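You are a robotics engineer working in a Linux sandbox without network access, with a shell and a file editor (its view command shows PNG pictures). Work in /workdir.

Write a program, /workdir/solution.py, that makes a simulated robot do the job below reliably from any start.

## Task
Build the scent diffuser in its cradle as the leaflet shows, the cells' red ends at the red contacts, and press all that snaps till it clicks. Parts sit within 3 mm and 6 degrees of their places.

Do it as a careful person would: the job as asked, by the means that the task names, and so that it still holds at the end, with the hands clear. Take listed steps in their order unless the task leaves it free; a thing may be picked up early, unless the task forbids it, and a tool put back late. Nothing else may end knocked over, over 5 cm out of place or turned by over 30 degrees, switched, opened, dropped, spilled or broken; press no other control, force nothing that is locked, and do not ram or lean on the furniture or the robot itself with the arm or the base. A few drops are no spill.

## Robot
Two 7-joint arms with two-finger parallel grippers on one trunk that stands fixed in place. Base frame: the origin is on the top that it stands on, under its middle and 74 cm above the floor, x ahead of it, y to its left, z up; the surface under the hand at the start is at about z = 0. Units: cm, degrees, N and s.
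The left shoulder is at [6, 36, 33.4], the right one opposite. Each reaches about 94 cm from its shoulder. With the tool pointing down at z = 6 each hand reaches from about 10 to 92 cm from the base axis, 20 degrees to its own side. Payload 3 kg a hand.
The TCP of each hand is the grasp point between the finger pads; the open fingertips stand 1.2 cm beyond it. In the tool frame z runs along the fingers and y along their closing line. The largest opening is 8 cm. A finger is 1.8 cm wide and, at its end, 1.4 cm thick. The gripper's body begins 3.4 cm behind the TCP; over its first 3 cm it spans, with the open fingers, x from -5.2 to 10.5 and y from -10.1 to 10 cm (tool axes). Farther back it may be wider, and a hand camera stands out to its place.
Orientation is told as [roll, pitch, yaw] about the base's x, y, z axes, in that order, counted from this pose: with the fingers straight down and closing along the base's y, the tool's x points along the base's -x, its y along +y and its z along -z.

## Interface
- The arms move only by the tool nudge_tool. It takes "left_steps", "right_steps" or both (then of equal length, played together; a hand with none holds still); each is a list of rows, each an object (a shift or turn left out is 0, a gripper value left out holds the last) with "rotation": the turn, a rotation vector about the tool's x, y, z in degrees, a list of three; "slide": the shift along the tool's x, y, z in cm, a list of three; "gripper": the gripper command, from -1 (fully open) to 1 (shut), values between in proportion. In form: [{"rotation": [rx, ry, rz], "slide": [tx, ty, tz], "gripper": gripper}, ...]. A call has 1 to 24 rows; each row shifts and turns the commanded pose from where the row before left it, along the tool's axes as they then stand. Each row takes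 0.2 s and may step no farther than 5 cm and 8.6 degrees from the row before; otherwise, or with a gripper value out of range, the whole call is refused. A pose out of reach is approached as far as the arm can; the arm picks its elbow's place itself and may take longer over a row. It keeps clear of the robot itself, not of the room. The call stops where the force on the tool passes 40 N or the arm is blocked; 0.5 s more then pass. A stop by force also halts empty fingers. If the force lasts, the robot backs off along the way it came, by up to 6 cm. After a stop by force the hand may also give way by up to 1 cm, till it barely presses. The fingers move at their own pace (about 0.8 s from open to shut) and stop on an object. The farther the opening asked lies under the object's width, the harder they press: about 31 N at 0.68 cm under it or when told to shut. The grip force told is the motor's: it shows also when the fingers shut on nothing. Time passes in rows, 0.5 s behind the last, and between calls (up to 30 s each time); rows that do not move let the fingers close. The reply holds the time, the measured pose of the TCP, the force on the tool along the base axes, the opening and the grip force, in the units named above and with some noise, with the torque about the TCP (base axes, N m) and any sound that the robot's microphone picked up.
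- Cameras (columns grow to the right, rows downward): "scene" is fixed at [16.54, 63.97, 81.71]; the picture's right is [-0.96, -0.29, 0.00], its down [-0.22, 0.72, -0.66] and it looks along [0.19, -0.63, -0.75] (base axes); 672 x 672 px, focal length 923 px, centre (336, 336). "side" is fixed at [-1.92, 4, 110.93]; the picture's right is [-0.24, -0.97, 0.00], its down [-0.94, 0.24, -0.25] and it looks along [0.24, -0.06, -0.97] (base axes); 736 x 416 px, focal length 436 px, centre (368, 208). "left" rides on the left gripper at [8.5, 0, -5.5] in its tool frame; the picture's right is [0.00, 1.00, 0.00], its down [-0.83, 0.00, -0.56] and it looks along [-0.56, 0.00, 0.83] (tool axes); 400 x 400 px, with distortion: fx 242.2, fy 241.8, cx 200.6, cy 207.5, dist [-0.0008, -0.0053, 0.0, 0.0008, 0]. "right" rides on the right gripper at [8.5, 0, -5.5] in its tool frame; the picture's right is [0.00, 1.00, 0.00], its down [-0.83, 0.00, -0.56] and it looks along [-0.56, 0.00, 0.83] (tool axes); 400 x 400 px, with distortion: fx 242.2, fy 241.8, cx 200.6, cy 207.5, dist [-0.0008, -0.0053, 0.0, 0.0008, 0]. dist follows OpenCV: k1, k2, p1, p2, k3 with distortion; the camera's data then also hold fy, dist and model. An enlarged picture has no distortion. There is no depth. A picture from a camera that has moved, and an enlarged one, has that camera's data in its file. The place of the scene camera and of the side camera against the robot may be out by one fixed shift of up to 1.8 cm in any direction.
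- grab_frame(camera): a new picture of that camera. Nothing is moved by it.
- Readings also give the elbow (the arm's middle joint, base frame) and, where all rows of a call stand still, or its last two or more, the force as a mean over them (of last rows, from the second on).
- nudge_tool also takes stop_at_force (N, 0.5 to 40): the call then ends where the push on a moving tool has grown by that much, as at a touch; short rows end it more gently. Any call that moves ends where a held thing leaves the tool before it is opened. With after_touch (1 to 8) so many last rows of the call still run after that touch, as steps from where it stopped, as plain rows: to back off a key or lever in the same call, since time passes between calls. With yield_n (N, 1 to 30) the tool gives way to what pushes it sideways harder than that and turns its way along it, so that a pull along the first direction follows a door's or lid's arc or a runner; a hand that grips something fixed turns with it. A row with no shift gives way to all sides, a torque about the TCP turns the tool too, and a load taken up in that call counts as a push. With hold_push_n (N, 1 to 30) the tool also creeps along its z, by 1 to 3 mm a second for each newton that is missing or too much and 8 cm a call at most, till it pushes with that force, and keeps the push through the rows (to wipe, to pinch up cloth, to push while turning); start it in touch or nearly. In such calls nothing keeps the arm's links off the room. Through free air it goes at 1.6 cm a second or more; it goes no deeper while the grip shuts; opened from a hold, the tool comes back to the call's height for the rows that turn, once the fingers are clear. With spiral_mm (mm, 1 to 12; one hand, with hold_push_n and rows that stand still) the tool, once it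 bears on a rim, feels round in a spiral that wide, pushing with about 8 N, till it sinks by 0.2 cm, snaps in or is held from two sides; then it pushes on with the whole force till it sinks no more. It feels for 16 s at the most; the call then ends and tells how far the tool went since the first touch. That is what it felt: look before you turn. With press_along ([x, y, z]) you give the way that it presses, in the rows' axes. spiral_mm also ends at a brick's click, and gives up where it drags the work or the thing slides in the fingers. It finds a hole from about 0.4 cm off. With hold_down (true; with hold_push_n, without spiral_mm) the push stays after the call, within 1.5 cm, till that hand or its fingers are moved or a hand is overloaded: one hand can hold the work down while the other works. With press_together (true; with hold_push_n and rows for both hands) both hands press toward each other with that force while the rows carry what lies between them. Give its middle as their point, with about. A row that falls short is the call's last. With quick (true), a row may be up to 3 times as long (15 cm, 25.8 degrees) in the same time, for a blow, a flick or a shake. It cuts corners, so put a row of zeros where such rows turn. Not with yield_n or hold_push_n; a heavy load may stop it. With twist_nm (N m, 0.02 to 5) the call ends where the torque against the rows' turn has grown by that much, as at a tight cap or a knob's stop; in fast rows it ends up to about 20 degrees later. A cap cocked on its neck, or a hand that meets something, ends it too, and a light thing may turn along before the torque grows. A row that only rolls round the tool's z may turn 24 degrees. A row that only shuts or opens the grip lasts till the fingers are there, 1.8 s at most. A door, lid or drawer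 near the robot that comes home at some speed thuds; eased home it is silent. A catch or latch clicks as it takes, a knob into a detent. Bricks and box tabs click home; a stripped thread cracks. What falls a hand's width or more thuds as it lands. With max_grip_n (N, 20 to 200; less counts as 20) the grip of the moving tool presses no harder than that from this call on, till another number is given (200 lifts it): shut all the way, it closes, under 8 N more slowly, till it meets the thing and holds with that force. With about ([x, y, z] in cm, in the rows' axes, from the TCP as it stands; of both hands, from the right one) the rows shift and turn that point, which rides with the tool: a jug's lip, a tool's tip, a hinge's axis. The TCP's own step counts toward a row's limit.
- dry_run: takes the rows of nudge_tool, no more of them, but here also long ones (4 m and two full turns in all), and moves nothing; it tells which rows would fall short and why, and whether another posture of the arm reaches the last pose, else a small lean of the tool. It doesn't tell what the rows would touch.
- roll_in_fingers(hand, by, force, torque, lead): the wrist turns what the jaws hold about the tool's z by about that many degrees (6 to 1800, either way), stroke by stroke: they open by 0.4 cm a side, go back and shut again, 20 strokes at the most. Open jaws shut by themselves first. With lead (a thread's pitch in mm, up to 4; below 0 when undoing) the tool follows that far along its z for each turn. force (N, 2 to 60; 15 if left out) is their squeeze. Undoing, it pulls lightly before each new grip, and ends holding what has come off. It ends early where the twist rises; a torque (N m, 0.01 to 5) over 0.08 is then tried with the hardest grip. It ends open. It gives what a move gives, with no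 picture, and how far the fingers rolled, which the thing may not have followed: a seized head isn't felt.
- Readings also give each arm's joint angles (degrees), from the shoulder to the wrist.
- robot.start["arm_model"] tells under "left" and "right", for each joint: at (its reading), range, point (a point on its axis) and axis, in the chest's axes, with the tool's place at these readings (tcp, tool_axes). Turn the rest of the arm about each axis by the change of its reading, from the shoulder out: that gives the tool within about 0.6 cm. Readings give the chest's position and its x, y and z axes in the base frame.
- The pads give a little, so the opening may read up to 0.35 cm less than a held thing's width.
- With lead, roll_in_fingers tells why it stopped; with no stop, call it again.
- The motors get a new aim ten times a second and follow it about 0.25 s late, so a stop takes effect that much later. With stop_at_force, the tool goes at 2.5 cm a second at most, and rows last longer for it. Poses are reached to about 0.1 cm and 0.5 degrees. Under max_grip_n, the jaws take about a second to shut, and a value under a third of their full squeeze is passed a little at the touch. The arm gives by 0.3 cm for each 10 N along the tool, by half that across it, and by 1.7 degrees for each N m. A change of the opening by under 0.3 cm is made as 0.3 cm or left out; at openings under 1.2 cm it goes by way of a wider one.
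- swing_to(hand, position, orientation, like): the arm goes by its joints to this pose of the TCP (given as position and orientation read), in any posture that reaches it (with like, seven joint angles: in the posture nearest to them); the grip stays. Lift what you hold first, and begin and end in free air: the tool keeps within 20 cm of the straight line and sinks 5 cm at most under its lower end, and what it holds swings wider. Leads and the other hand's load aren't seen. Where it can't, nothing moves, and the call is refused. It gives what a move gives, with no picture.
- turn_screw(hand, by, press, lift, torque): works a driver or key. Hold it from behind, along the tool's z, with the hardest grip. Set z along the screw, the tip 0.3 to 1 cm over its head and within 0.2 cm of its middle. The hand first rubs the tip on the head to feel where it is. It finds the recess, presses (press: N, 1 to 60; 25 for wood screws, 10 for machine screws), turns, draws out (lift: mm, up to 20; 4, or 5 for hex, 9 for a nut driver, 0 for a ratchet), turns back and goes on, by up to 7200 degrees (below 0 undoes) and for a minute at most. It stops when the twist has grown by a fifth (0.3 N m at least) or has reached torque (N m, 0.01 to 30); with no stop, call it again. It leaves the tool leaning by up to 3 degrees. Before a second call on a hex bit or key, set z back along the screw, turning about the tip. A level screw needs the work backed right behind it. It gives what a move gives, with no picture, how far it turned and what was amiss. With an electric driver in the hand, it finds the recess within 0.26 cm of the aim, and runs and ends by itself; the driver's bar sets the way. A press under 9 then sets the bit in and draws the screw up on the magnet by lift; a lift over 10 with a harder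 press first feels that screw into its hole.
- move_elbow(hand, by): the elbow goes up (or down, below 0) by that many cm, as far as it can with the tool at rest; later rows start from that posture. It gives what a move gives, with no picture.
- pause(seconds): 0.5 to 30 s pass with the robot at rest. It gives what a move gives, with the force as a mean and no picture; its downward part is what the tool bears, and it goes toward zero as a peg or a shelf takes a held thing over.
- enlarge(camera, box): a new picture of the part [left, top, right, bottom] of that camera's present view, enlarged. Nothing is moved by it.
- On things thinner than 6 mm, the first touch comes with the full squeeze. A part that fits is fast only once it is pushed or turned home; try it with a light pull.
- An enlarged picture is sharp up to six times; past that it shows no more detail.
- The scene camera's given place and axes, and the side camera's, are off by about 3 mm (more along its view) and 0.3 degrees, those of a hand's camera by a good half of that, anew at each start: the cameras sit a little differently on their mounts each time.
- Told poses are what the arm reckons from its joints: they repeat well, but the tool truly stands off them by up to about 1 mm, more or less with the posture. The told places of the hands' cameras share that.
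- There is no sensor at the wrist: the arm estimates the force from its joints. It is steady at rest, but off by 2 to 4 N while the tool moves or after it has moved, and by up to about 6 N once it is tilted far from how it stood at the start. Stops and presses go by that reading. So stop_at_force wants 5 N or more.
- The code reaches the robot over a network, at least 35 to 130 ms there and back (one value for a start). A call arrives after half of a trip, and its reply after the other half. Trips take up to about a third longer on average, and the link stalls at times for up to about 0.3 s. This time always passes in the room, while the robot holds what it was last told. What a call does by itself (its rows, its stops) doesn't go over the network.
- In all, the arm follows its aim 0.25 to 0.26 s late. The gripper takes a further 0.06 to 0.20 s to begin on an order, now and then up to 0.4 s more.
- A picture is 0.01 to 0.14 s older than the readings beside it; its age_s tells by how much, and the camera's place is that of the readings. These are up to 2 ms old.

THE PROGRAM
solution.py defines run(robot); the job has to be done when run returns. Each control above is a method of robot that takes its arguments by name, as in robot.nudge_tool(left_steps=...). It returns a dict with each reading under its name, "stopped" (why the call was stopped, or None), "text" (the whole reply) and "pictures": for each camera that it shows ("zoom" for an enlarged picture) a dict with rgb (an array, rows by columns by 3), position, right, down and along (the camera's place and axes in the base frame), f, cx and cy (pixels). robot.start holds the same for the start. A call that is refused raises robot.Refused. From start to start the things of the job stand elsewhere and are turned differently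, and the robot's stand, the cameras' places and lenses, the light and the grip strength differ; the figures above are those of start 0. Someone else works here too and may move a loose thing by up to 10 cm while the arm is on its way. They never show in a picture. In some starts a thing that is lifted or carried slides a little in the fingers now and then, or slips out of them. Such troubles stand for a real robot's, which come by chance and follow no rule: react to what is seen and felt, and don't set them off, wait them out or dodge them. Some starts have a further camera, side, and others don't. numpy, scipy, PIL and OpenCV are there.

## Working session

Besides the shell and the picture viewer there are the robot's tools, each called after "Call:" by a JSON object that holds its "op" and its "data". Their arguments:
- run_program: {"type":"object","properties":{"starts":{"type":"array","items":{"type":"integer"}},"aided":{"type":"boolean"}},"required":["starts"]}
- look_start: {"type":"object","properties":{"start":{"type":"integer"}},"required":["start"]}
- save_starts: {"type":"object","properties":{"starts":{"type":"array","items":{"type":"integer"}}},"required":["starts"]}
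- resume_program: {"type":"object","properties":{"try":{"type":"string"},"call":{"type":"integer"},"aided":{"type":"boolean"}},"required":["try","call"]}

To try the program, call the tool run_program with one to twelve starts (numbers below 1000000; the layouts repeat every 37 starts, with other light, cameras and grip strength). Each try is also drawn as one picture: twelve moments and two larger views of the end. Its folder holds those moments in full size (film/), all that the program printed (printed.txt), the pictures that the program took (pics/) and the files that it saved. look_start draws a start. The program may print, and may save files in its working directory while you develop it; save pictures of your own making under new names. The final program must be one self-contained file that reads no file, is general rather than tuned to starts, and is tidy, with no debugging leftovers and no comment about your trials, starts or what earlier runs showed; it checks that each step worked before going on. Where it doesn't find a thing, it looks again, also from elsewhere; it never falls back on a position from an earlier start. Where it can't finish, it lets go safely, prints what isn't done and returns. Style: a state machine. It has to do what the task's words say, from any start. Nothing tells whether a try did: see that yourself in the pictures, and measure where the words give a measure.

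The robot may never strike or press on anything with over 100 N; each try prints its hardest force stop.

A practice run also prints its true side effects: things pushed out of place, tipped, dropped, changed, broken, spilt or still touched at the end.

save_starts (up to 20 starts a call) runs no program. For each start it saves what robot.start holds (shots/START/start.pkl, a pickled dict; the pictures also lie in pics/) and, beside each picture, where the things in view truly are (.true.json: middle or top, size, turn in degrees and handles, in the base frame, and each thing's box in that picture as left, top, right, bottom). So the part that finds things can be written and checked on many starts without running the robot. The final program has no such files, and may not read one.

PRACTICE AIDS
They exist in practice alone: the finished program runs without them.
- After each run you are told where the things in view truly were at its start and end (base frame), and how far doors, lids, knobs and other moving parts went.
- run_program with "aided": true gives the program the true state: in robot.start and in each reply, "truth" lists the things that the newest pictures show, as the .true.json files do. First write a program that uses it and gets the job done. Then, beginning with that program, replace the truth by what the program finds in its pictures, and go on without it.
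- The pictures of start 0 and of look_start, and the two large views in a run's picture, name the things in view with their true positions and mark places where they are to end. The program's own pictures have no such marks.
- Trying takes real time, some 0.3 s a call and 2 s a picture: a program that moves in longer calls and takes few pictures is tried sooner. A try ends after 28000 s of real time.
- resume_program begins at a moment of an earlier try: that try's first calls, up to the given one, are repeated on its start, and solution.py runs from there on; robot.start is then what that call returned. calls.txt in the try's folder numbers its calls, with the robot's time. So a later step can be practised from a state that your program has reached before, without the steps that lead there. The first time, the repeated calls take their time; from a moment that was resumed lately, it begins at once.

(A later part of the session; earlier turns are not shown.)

```bash
cd /workdir && cat src/i_machine.py | tail -n +301
```

```text
        bench, pictures = self.bench, []
        if self.hand:
            self.park()
        self.hand = None
        kinds = [step.kind for step in self.todo] + ([CRADLE, RACK] if bench.work is None else [])
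        known = [] if bench.work is None else bench.placed() + bench.fixtures
        wanted = list((Counter(kinds) - Counter(thing.kind for thing in seen)).elements())
        for distance, height, lean, bearings in SURVEYS:
            for hand in self.hands:
                for bearing in bearings:
                    hand.swing_high(hand.pose_at(distance, bearing * hand.outward, height, 0, 0, lean, 0))
                    pictures += hand.quarters()
                hand.swing_high(self.parking(hand))
            finder = Finder(pictures, Grid(flat(-10, -105), (95, 195), 0.25), bench.first_room)
            found = [*seen, *finder.find(wanted, [*known, *seen], bench.loose, bench.missed)]
            if sum(thing.rating > SURE_RATING for thing in found) == len(kinds):
                break
        bench.note(found, Room(finder, known + found, self.hands))
        expect(bench.work is not None, "the cradle doesn't show")
        sure = [thing.kind for thing in found if thing.rating > SURE_RATING]
        return self.look_for if self.lost and sure.count(self.lost.kind) < kinds.count(self.lost.kind) else self.plan

    def soon_shut_in(self):
        """A later step and its part, if the growing work would leave no way to take that; else none."""
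        bench, kinds = self.bench, [step.kind for step in self.todo]
        if self.patience > PATIENCE / 2 and not any(thing.perched for thing in bench.loose):
            for thing in bench.loose:
                turn = kinds.index(thing.kind)
                if turn and apart(thing.pose, bench.work)[0] < 25:
                    now, later = (Planner(bench.after(self.todo[:done]), self.hands, self.todo[turn]) for done in (0, turn))
                    if not later.can_take(thing) and now.can_take(thing):
                        return self.todo[turn], thing
        return None

    def plan(self):
        if not self.todo:
            return self.finish
        bench, kind = self.bench, self.todo[0].kind
        self.patience -= 1
        expect(self.patience >= 0, "this step has taken too many tries")
        self.step, self.early = self.soon_shut_in() or (TRIAL if kind is SLEEVE and bench.sleeve_needs_trial() else self.todo[0], None)
        expect(bench.all_of(self.step.kind), f"the {self.step.kind.name} doesn't show")
        pickup = self.planner().best_pickup(self.hand)
        if pickup is None:
            self.forget_shunned()
            raise Mishap("no way to take the part")
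        self.pickup = pickup
        return self.approach

    def approach(self):
        """Hovers over the part and finds it exactly."""
        self.put_to_work(self.pickup.hand)
        thing, planned = self.pickup.thing, self.pickup.tool()
        hover = self.way_in(thing.points()[:, 2].max() + FINGERTIP + 3 - planned[2, 3])
        self.travel([self.clear_above(hover, 0.8)], [planned])
        if self.hand.wrist_height(planned) < LOWEST_WRIST:
            self.park()
            raise NoWay(planned)
        if not thing.perched:
            self.look_at(thing)
        return self.grasp if (apart(planned, self.pickup.tool()) < (0.7, 8.0)).all() else self.plan

    def grasp(self):
        hand, pickup, kind = self.hand, self.pickup, self.step.kind
        thing, tool = pickup.thing, pickup.tool()
        above = self.way_in(thing.points()[:, 2].max() + 2.0 - lowest_corners(hand_boxes(0), tool).min())
        hand.open_to(pickup.opening())
        there = hand.reach(above, 0.5, 0.05, stop_at_force=12)
        if there:
            hand.follow([tool], 0.4, stop_at_force=8)
            there = apart(hand.pose, tool)[0] < 0.3 and hand.reach(tool, 1.0)
        if not there:
            self.let_go(pickup.opening())
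            raise NoWay(tool, "the fingers didn't get round the part")
        hand.open_to(0, max_grip_n=kind.grip_force)
        hand.rest(1.0 if kind.squashed else 0.5)
        hand.clicked = hand.dropped = False
        self.held = inverse(hand.pose) @ raised(tool, -pickup.nudge.lift) @ inverse(pickup.grip.pose)
        self.bench.loose = [other for other in self.bench.loose if other is not thing]
        if not (self.holding() and hand.opening < pickup.grip.width + 0.4):
            self.let_go(max(hand.opening, pickup.grip.width) + FINGER_PLAY)
            raise Mishap("the fingers didn't get the part")
        self.seat, self.presses = None, 0
        self.lift(2.0 + thing.perched * self.step.depth, 1.0)
        return self.carry

    def spare_place(self):
        staging = self.planner().staging(self.hand, self.pickup.grip, self.hand.pose[:3, 3])
        return cheapest([staging], Destination(0, self.pickup.origin()))

    def carry(self):
        """Takes the part over its seat; where this grip won't do for that, to a place on the table."""
        hand, step = self.hand, self.step
        self.destination = Destination()
        if self.holds_well():
            self.destination = self.planner().destination(hand, self.pickup.grip, hand.pose[:3, 3])
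        if not np.isfinite(self.destination.cost):
            self.destination = self.spare_place()
        if not self.destination.seat:
            return self.set_down
        self.seat = self.bench.seat(step) @ self.destination.pose
        over = self.tool_over_seat(step.depth + 2.0)
        self.travel(self.looks_beside(over) if step.kind in LONG_PARTS else [over], [over, self.tool_over_seat(step.let_go)])
        return self.try_on if step is TRIAL else self.align

    def set_down(self):
        """Stands the part on the table, to take it anew."""
        hand, place, self.seat = self.hand, self.destination.pose, None
        self.travel([raised(place @ inverse(self.held), 2.5)], [place @ inverse(self.held)])
        seen = self.look_at_held()
        if seen:
            expect(hand.reach(raised(place @ inverse(self.held), 0.5), within=0.05), "the hand didn't get to the place")
        hand.follow([raised(place @ inverse(self.held), -0.15)], 0.15, stop_at_force=6)
        self.bench.loose.append(Thing(self.step.kind, place))
        self.let_go(self.pickup.grip.width + 2)
        return self.plan if seen else self.survey

    # The states: putting it in

    def resting_height(self, aside):
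        """How high over its seat the held cap stays under a light push, this far to the side of it."""
        hand = self.hand
        over, down = (self.tool_over_seat(height) @ flat(y=aside) for height in (self.step.depth + 0.3, -0.3))
        expect(hand.reach(over), "the hand didn't get over the sleeve")
        hand.follow([down], 0.05, stop_at_force=5)
        hand.push(4)
        height = self.above_seat()
        hand.rise(self.step.depth + 0.3 - height, 0.5)
        return height

    def try_on(self):
        """Feels whether the cap meets a catch in the sleeve's upper end; the rim serves as the gauge."""
        bench, sleeve = self.bench, self.bench.all_of(SLEEVE)[0]
        expect(self.holds_well(), "the part has slid in the fingers")
        self.look_at(sleeve)
        self.seat = frame(carry(sleeve.pose, TRIAL.seat), self.seat[:3, :3])
        rim = max(self.resting_height(side * 0.6) for side in SIDES)
        height = min(self.resting_height(0) for _ in range(2)) - rim + PLUG_LENGTH
        expect(abs(height) < 0.3, "the cap doesn't go into the sleeve")
        bench.note_trial(height)
        self.hand.rise(2.0)
        return self.put_back

    def put_back(self):
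        self.destination = self.spare_place() if self.pickup.thing.perched else Destination(0, self.pickup.origin())
        return self.set_down()

    def align(self):
        hand, step = self.hand, self.step
        expect(self.holds_well(), "the part has slid in the fingers")
        self.look_at_work(0.25 if step.kind is CHASSIS else 0.12)
        if step.kind in LONG_PARTS:
            expect(hand.follow([self.tool_over_seat(self.above_seat())], 2.0), "the hand was stopped over the work")
        expect(hand.reach(self.tool_over_seat(step.depth + 0.4)), "the hand didn't get over the seat")
        expect(self.holds_well(), "the part has slid in the fingers")
        if step.kind not in LONG_PARTS:
            self.look_at_work(0.05)
        expect(hand.reach(self.tool_over_seat(step.depth + 0.25)), "the hand didn't get over the seat")
        return self.insert

    def insert(self):
        """Lowers the part into its seat, feels for the way where it catches, and pushes it home."""
        hand, step = self.hand, self.step
        if step.kind is FILTER or step.let_go:
            hand.follow([self.tool_over_seat(step.let_go)], 0.15, stop_at_force=8)
        else:
            hand.follow([self.tool_over_seat(-0.15)], 0.15, stop_at_force=8)
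            expect(hand.clicked or self.holding(), "the part is gone from the fingers")
            for force, options in [(8, {}), (12, {"spiral_mm": 2}), (18 if step.snaps else 12, {})]:
                if not hand.clicked and self.above_seat() > step.proud:
                    hand.push(force, **options)
            expect(hand.clicked or self.above_seat() < step.proud, "the part doesn't go in")
            for force in step.pushes:
                if not hand.clicked:
                    hand.push(force)
        self.let_go(self.pickup.grip.width + FINGER_PLAY)
        return self.press if step.snaps and not hand.clicked else self.check

    def press(self):
        """Presses the part with the fingertips, harder and harder, till it clicks."""
        hand, step = self.hand, self.step
        top = step.kind.height if step.kind is not COVER else COVER_TOP
        axes = (self.seat @ self.pickup.grip.pose)[:3, :3]
        tip = np.array([0.78 * np.clip(-10 * axes[2, 0], -1, 1), 0, FINGERTIP])
        touch = frame(self.seat[:3, 3] + (top + step.let_go / 2) * UP, axes) @ frame(-tip)
        self.presses += 1
        hand.open_to(step.straddle)
        expect(hand.reach(raised(touch, 2.0)), "the hand didn't get over the part")
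        hand.follow([touch], 0.3, stop_at_force=8)
        for force in (10, 18, 24, 30) if step.snaps else (10,):
            if not hand.clicked:
                hand.push(force)
        self.let_go(step.straddle)
        return self.check

    def look_for(self):
        """A part that has left the fingers and isn't on the table may lie on the work: looks there from three sides."""
        bench, lost, self.lost = self.bench, self.lost, None
        others = bench.placed() + bench.fixtures + [thing for thing in bench.loose if thing.kind is not lost.kind]
        poses = list(perches(lost, others)) + ([] if self.seat is None else [pose for pose, _ in seat_guesses(self.seat, lost.kind)])
        if not poses:
            return self.plan
        pictures = self.look_round(np.median(poses, axis=0)[:3, 3])
        expect(pictures, "no way to look at the work")
        fit = fit_perched(lost.kind, poses, pictures, [thing.body() for thing in others])
        if fit.support < GOOD_FIT:
            return self.plan
        self.lost = Thing(lost.kind, fit.pose, perched=True)
        if self.presses < 2 and self.step is not TRIAL and self.seat is not None and self.lost.is_near(self.seat):
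            over = raised(self.seat @ self.pickup.grip.pose, self.step.depth + 4)
            self.put_to_work(self.pickup.hand)
            self.travel([over], [over])
            return self.check
        bench.loose.append(self.lost)
        return self.plan

    def check(self):
        """A click tells that the part is home. Without one it is looked at, and pressed again or put in anew."""
        hand, step, bench = self.hand, self.step, self.bench
        if not hand.clicked:
            pose = self.look_at_seat()
            seated = pose[2, 3] - self.seat[2, 3] < 0.35 and angle_between(pose[:3, 2], UP) < 6
            if (step.snaps or not seated) and self.presses < 2:
                return self.press
            expect(seated, "the part doesn't sit right")
            self.silent += [step.kind.name] * step.snaps
        bench.built.append(Thing(step.kind, flat(*step.seat) @ self.destination.pose))
        self.todo.pop(0)
        self.patience, self.lost = PATIENCE, None
        self.forget_shunned()
        return self.plan

    # The states: mishaps and the end

    def after(self, mishap):
        """The state that deals with the mishap."""
        self.patience -= 1 if isinstance(mishap, NoWay) else 4
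        if self.patience < 0:
            return self.give_up
        if isinstance(mishap, NoWay):
            self.hand.shunned.append(mishap.pose)
            return self.plan if self.held is None else self.carry
        return self.survey if self.hand is None else self.recover

    def recover(self):
        hand = self.hand
        hand.rest()
        if self.holding():
            hand.follow([self.clear_above(hand.pose, 1.5)], 1.0)
            if self.step is not TRIAL:
                return self.carry
            self.put_back()
        else:
            self.let_go(hand.opening if self.held is None else max(hand.opening, self.pickup.grip.width) + FINGER_PLAY)
        return self.search if self.astray else self.survey

    def give_up(self):
        """Puts down what the hand holds: on a free place, else straight below."""
        with suppress(Exception):
            if self.holding():
                self.destination = self.spare_place()
                self.set_down()
        with suppress(Exception):
            if self.held is not None:
                self.hand.follow([raised(self.hand.pose, -(self.hand.pose @ self.held)[2, 3])], 0.3, stop_at_force=6)
                self.let_go(self.pickup.grip.width + FINGER_PLAY)
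        return self.finish

    def finish(self):
        with suppress(Exception):
            if self.hand:
                self.park()
        if self.silent:
            print("Pressed hard, but not heard to click: " + ", ".join(self.silent))
        print("Not done: " + ", ".join(step.kind.name for step in self.todo) if self.todo else "The diffuser is built.")


def run(robot):
    builder = Builder(robot)
    state = builder.prepare
    while state:
        try:
            state = state()
        except Exception as mishap:
            print(f"{builder.step.kind.name}, {state.__name__}: {mishap}")
            state = builder.after(mishap)
```

```bash
cd /workdir && cp -r src tmp/src_ctx13 && awk 'length>120 && FILENAME !~ /h_planning|i_machine/ {print FILENAME":"FNR": "$0}' src/*.py; echo; grep -n "#" src/[a-g]*.py | grep -v "# ---" | cut -c1-170
```

```text
src/b_shapes.py:25:         shape.box((a * 9.55, a * 11.65), both(1.18), (0, 0.35), posts=False).block((a * 10.2, a * 11.1), both(0.45), (0, 0.6))
src/b_shapes.py:28:             shape.box((a * (x[0] + 0.15), a * (x[1] - 0.15)), (y[0] + 0.15, y[1] - 0.15), (1.06, 1.29), foot=False, posts=False)
src/b_shapes.py:37:         shape.box((a * 1.25, a * 1.55), across, (0.3, 1.4), foot=False).box((a * 3.25, a * 3.55), across, (0.3, 1.4), foot=False)
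src/b_shapes.py:53:             shape.box(clip, (a * 0.06, a * 0.335), (1.1, 2.23), foot=False).box(clip, (a * 1.865, a * 2.135), (1.1, 2.23))
src/b_shapes.py:88:     shape = Shape(0.12).box(both(2.632), both(2.334), (0.5, 0.65), posts=False).box(both(1.35), both(0.596), (0.65, 1.515))
src/d_hand.py:224:         pictures = [picture for side in SIDES for picture in self.photograph(points[side * edges.points[:, 1] > 0], 0.5, 1)]
src/e_kit.py:73: BOARD = Kind("circuit board", board_shape(), "green", 360, grips((0, 0.45, 1.55), 1.36, ACROSS) + grips((0, -0.128, 1.5), 3.22, ALONG, seating=()),
src/e_kit.py:129: # The sleeve's ends look alike, but the vent cap snaps into only one. So the cap is tried lightly on the standing sleeve.
src/f_finding.py:64:         columns, rows = np.round(carry(inverse(self.pose), places)[:, :2] / self.cell).astype(int).clip(0, np.subtract(self.size, 1)).T
src/f_finding.py:167:                       if thing.rating > (FAINT_RATING if self.grid.values_at(self.open, thing.points()).mean() > 0.7 else SURE_RATING)]
src/f_finding.py:205:     return fit_shape(kind.shape, pose, spread([doubt] * 3, (0.01, 20 * doubt, 15 * doubt), pose[:3, :3]), pictures, blockers)
src/g_bench.py:11: PEDESTAL = Shape().lathe([(8.3, 0), (8.3, 13), (6.6, 17), (6.6, 30)]).skin[::4]   # as far as the robot keeps off an arm's foot
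src/g_bench.py:31:         under_robot = np.any([np.linalg.norm(cells[..., :2] - hand.shoulder[:2], axis=2) < 24 for hand in hands], axis=0)
src/g_bench.py:114:         """The sleeve stands on its head if the cap sank past where the catch would be, or deeper than at the other end."""

src/a_geometry.py:15:# Poses: 4 x 4 matrices, lengths in cm, angles in degrees
src/a_geometry.py:89:# Shapes: the edges that a thing shows, and the solids that hide edges
src/b_shapes.py:3:# The kit. Each part's origin is under its middle; x runs toward the fan
src/c_fitting.py:2:# Pictures, and fitting a shape's edges to them
src/d_hand.py:3:# One arm with its gripper and camera
src/d_hand.py:11:FINGERS, PALM = slice(0, 6), slice(6, 11)  # among the hand's boxes
src/d_hand.py:13:WRIST_SWEEP = np.array([[(-15, -8, -27), (15, 8, -14.7)], [(-8, -15, -27), (8, 15, -14.7)]])   # at any roll
src/d_hand.py:14:EASY_POSTURE = (-32, 0, 135, 0, 77, 0)      # the joints after the first, with the tool pointing down
src/d_hand.py:88:    # Moving
src/d_hand.py:135:    # Reach
src/d_hand.py:184:    # Seeing
src/e_kit.py:3:# What is known of each kind of thing, and the leaflet's steps
src/e_kit.py:7:END_OVER_END = frame((0, 0, 6.8), turn((180, 0, 0)))   # of the two tall parts, the bundle and the sleeve
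src/e_kit.py:12:    pose: np.ndarray  # of the tool, in the part's frame
src/e_kit.py:14:    final: bool       # whether the part can be put in its seat this way
src/e_kit.py:47:    period: float = 0                         # the turn about z that leaves it the same; 0 where it is round
src/e_kit.py:49:    marks: tuple = ()                         # patches that tell it apart: colour, middle, radius
src/e_kit.py:50:    side_marks: tuple = ()                    # the same when it lies on its side
src/e_kit.py:51:    rests: tuple = (np.eye(4),)               # the ways in which it may lie on the table
src/e_kit.py:52:    squashed: float = 0                       # the width of a soft part in the grip
src/e_kit.py:99:    seat: tuple           # in the chassis' frame
src/e_kit.py:100:    depth: float          # how far the part goes in
src/e_kit.py:102:    pushes: tuple = (8, 15, 21)   # the forces that are tried while the fingers hold it
src/e_kit.py:103:    proud: float = 0.3    # how far above the seat it may rest before it is pushed home
src/e_kit.py:104:    straddle: float = 0   # the opening at which the fingertips bear on the part
src/e_kit.py:105:    let_go: float = 0     # how far above the seat it is let go, where the fingers have no room to take it home
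src/e_kit.py:129:# The sleeve's ends look alike, but the vent cap snaps into only one. So the cap is tried lightly on the standing sleeve.
src/e_kit.py:131:PLUG_LENGTH = 0.6     # from the cap on the sleeve's rim down to its seat
src/e_kit.py:132:CATCH_HEIGHT = 0.11   # how far above its seat it rests on the catch
src/e_kit.py:140:    perched: bool = False   # it has fallen onto other things
src/f_finding.py:3:# Finding things by colour and outline
src/f_finding.py:7:COLOURS = {  # ranges of log brightness, blueness and greenness, counted from the table's
src/f_finding.py:23:FAINT_RATING, SURE_RATING = 0.03, 0.12   # of a thing that is found
src/f_finding.py:114:        if kind is SLEEVE and not lies(pose):   # only its upper rim shows well
src/g_bench.py:3:# Where everything is, and how much room the hand has
src/g_bench.py:7:LARGEST_PATCH = 100   # of the table that one part hides from all views
src/g_bench.py:8:ROOM_DOUBT = 0.5   # the room is known less exactly than the things, so it counts as this much nearer
src/g_bench.py:11:PEDESTAL = Shape().lathe([(8.3, 0), (8.3, 13), (6.6, 17), (6.6, 30)]).skin[::4]   # as far as the robot keeps off an arm's foot
src/g_bench.py:96:        self.missed = []          # things that a close look did not find at their places
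src/g_bench.py:97:        self.sleeve_trials = []   # for each end of the sleeve that was tried, how high the cap rested on it
```

```bash
cd /workdir && cat src/e_kit.py && cat dev/sub.py
```

```text
# ----------------------------------------------------------------------------
# What is known of each kind of thing, and the leaflet's steps
# ----------------------------------------------------------------------------

LEANS = (0, -27, -22, -16, -8, 8, 15, 22, 30, 38, 46, 54)
END_OVER_END = frame((0, 0, 6.8), turn((180, 0, 0)))   # of the two tall parts, the bundle and the sleeve


@dataclass(eq=False)
class Grip:
    pose: np.ndarray  # of the tool, in the part's frame
    width: float
    final: bool       # whether the part can be put in its seat this way


def grips(point, width, yaws=(0,), slides=(0,), seating=range(-16, 31), deeper=0.0):
    """Ways to take a part at the point. Slid along x or at a lean unfit for seating, they only move it about."""
    found = []
    for yaw, lean, slide in itertools.product(yaws, LEANS, slides):
        final, (cosine, sine) = lean in seating and slide == 0, polar(1.0, lean)
        lift = FINGERTIP * (cosine - 1) + FINGER_WIDTH / 2 * abs(sine) - (0 if final else deeper)
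        found.append(Grip(frame(np.add(point, (slide, 0, lift)), tool_axes(yaw, lean)), width, final))
    return found


def side_grips(width):
    """Ways to take a tall part from its side: near an end to stand it up or lay it down, in the middle to move it."""
    return [Grip(end @ frame((0, 0, height), tool_axes(0, lean)), width, False)
            for end in (np.eye(4), END_OVER_END) for height, lean in [(5.6, -44), (5.6, -36), (3.4, -90), (3.4, -70)]]


def standing_or_lying(radius):
    return np.eye(4), frame((-3.4, 0, radius), LYING)


def lies(pose):
    """Whether a part in this pose is on its side."""
    return abs(pose[2, 2]) < 0.7


@dataclass(eq=False)
class Kind:
    name: str
    shape: Shape
    colour: str
    period: float = 0                         # the turn about z that leaves it the same; 0 where it is round
    grips: list = field(default_factory=list)
    marks: tuple = ()                         # patches that tell it apart: colour, middle, radius
    side_marks: tuple = ()                    # the same when it lies on its side
    rests: tuple = (np.eye(4),)               # the ways in which it may lie on the table
    squashed: float = 0                       # the width of a soft part in the grip
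    grip_force: float = 200

    @cached_property
    def height(self):
        return self.shape.skin[:, 2].max()

    @cached_property
    def twins(self):
        """The moves that leave the part as it was."""
        return np.array([flat(yaw=yaw) for yaw in np.arange(0, 360, self.period or 15)])


ALONG, ACROSS, FIFTHS = (0, 180), (90, 270), (0, 18, 36, 54)
CRADLE = Kind("cradle", cradle_shape(), "white", 180, marks=[("dark", (a * 9.17, 0, 1.2), 0.25) for a in SIDES])
RACK = Kind("cell rack", rack_shape(), "white", 180,
            marks=[("dark", (a * 2.4, b * 1.6, 0.8), 0.25) for a in SIDES for b in SIDES])
CHASSIS = Kind("chassis", chassis_shape(), "grey", 360, grips((-0.5, 0, 1.47), 5.8, ALONG, (0, -4.5, 5.5), deeper=0.12),
               marks=[("red", (-2.92, b * 1.1, 2.0), 0.4) for b in SIDES])
FAN = Kind("fan", fan_shape(), "dark", 90, grips((0, 0, 1.4), 4.0), marks=[("white", (0, 0, 1.0), 0.45)])
RETAINER = Kind("fan retainer", button_shape(0.6, 0.9), "orange", 0, grips((0, 0, 1.4), 1.2))
BOARD = Kind("circuit board", board_shape(), "green", 360, grips((0, 0.45, 1.55), 1.36, ACROSS) + grips((0, -0.128, 1.5), 3.22, ALONG, seating=()),
             marks=[("pale", (0, 0.8, 1.16), 0.55)] + [("neutral", (a * 1.1, -1.3, 0.9), 0.35) for a in SIDES])
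CELL = Kind("cell", cell_shape(), "lime", 360,
            grips((0, 0, 1.65), 1.42, ALONG, np.arange(-4, 5) / 2) + grips((0, 0, 1.5), 5.0, ACROSS, seating=()),
            marks=[("red", (1.8, 0, 1.1), 0.4)])
COVER = Kind("cover", cover_shape(), "white", 360, grips((0, 0, 2.4), 5.8, ALONG, (0, -5, 5)),
             marks=[("not white", (-5.6, 0, 2.9), 1.7)])
HATCH = Kind("battery hatch", hatch_shape(), "teal", 180,
             grips((0, 0, 2.03), 1.19) + grips((0, 0, 2.03), 2.7, (90,)), marks=[("teal", (0, 0, 1.6), 1.2)])
RED_CAP = Kind("red key cap", button_shape(0.7, 1.1), "red", 0, grips((0, 0, 1.4), 1.4))
GREEN_CAP = Kind("green key cap", button_shape(0.7, 1.1), "green", 0, grips((0, 0, 1.4), 1.4))
KNOB = Kind("speed knob", knob_shape(), "dark", 0, grips((0, 0, 1.5), 1.85))
FILTER = Kind("filter pad", filter_shape(), "dark", 0, grips((0, 0, 1.7), 4.0, seating=range(-8, 9), deeper=0.35),
              marks=[("dark", (0, 0, 0.9), 0.6)], squashed=2.8, grip_force=20)
CUP = Kind("turret cup", cup_shape(), "teal", 72, grips((0, 0, 1.7), 5.5, FIFTHS))
BUNDLE = Kind("tube bundle", bundle_shape(), "pale", 72, grips((0, 0, 6.4), 3.96, (90, 126)) + side_grips(3.96),
              marks=[("pale", (0, 0, 6.8), 1.6)], rests=standing_or_lying(1.97),
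              side_marks=[("orange", (*polar(2.07, angle), 3.93), 0) for angle in range(144, 217, 9)])
SLEEVE = Kind("clear sleeve", sleeve_shape(), "hazy", 0, grips((0, 0, 6.0), 5.52) + side_grips(5.52),
              rests=standing_or_lying(2.762), grip_force=20)
VENT_CAP = Kind("vent cap", vent_cap_shape(), "white", 72, grips((0, 0, 2.0), 5.53, FIFTHS))


@dataclass(eq=False)
class Step:
    kind: Kind
    seat: tuple           # in the chassis' frame
    depth: float          # how far the part goes in
    snaps: bool = True
    pushes: tuple = (8, 15, 21)   # the forces that are tried while the fingers hold it
    proud: float = 0.3    # how far above the seat it may rest before it is pushed home
    straddle: float = 0   # the opening at which the fingertips bear on the part
    let_go: float = 0     # how far above the seat it is let go, where the fingers have no room to take it home


LEAFLET = [
    Step(CHASSIS, (0, 0, 0), 0.7, snaps=False, let_go=0.15),
    Step(FAN, (TURRET_X, 0, 1.4), 1.6, snaps=False, pushes=(10,)),
    Step(RETAINER, (TURRET_X + 1.6, 1.6, 2.4), 0.6),
    Step(RETAINER, (TURRET_X - 1.6, -1.6, 2.4), 0.6),
    Step(BOARD, (0, 0, 1.9), 0.7, snaps=False, pushes=(10,)),
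    Step(CELL, (-5.6, 1.1, 1.5), 1.4, proud=0.7),
    Step(CELL, (-5.6, -1.1, 1.5), 1.4, let_go=1.05),
    Step(COVER, (0, 0, 0.8), 3.9, straddle=3.6),
    Step(HATCH, (-5.6, 0, 3.3), 0.5),
    Step(RED_CAP, (1.1, -1.3, 3.9), 0.8),
    Step(GREEN_CAP, (-1.1, -1.3, 3.9), 0.8),
    Step(KNOB, (0, 0.8, 3.9), 0.9),
    Step(FILTER, (TURRET_X, 0, 3.7), 0.5, snaps=False),
    Step(CUP, (TURRET_X, 0, 3.7), 0.9, straddle=3.6),
    Step(BUNDLE, (TURRET_X, 0, 4.88), 2.3, snaps=False, pushes=(10,)),
    Step(SLEEVE, (TURRET_X, 0, 5.6), 6.1, straddle=4.2),
    Step(VENT_CAP, (TURRET_X, 0, 11.83), 0.7),
]
CRADLE_FLOOR, COVER_TOP = 0.6, 2.9

# The sleeve's ends look alike, but the vent cap snaps into only one. So the cap is tried lightly on the standing sleeve.
TRIAL = Step(VENT_CAP, (0, 0, 6.1), 0.7)
PLUG_LENGTH = 0.6     # from the cap on the sleeve's rim down to its seat
CATCH_HEIGHT = 0.11   # how far above its seat it rests on the catch


@dataclass(eq=False)
class Thing:
    kind: Kind
    pose: np.ndarray
    rating: float = 1.0
    perched: bool = False   # it has fallen onto other things

    def points(self):
        return carry(self.pose, self.kind.shape.skin)

    def upright(self):
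        return self.pose[2, 2] > 0.9

    def is_near(self, seat):
        steps = np.array([step_between(seat, pose) for pose in self.pose @ self.kind.twins])
        return bool((np.linalg.norm(steps.reshape(-1, 2, 3), axis=2) < (1.0, 12)).all(1).any())

    def body(self):
        return self.kind.shape, self.pose
def sub(f,*pairs):
    f='/workdir/'+f; s=open(f).read()
    for a,b in zip(pairs[::2],pairs[1::2]):
        assert s.count(a)==1,(f,a,s.count(a)); s=s.replace(a,b)
    open(f,'w').write(s)
def between(f,a,b):
    s=open('/workdir/'+f).read(); i=s.index(a); return s[i:s.index(b,i)]
```

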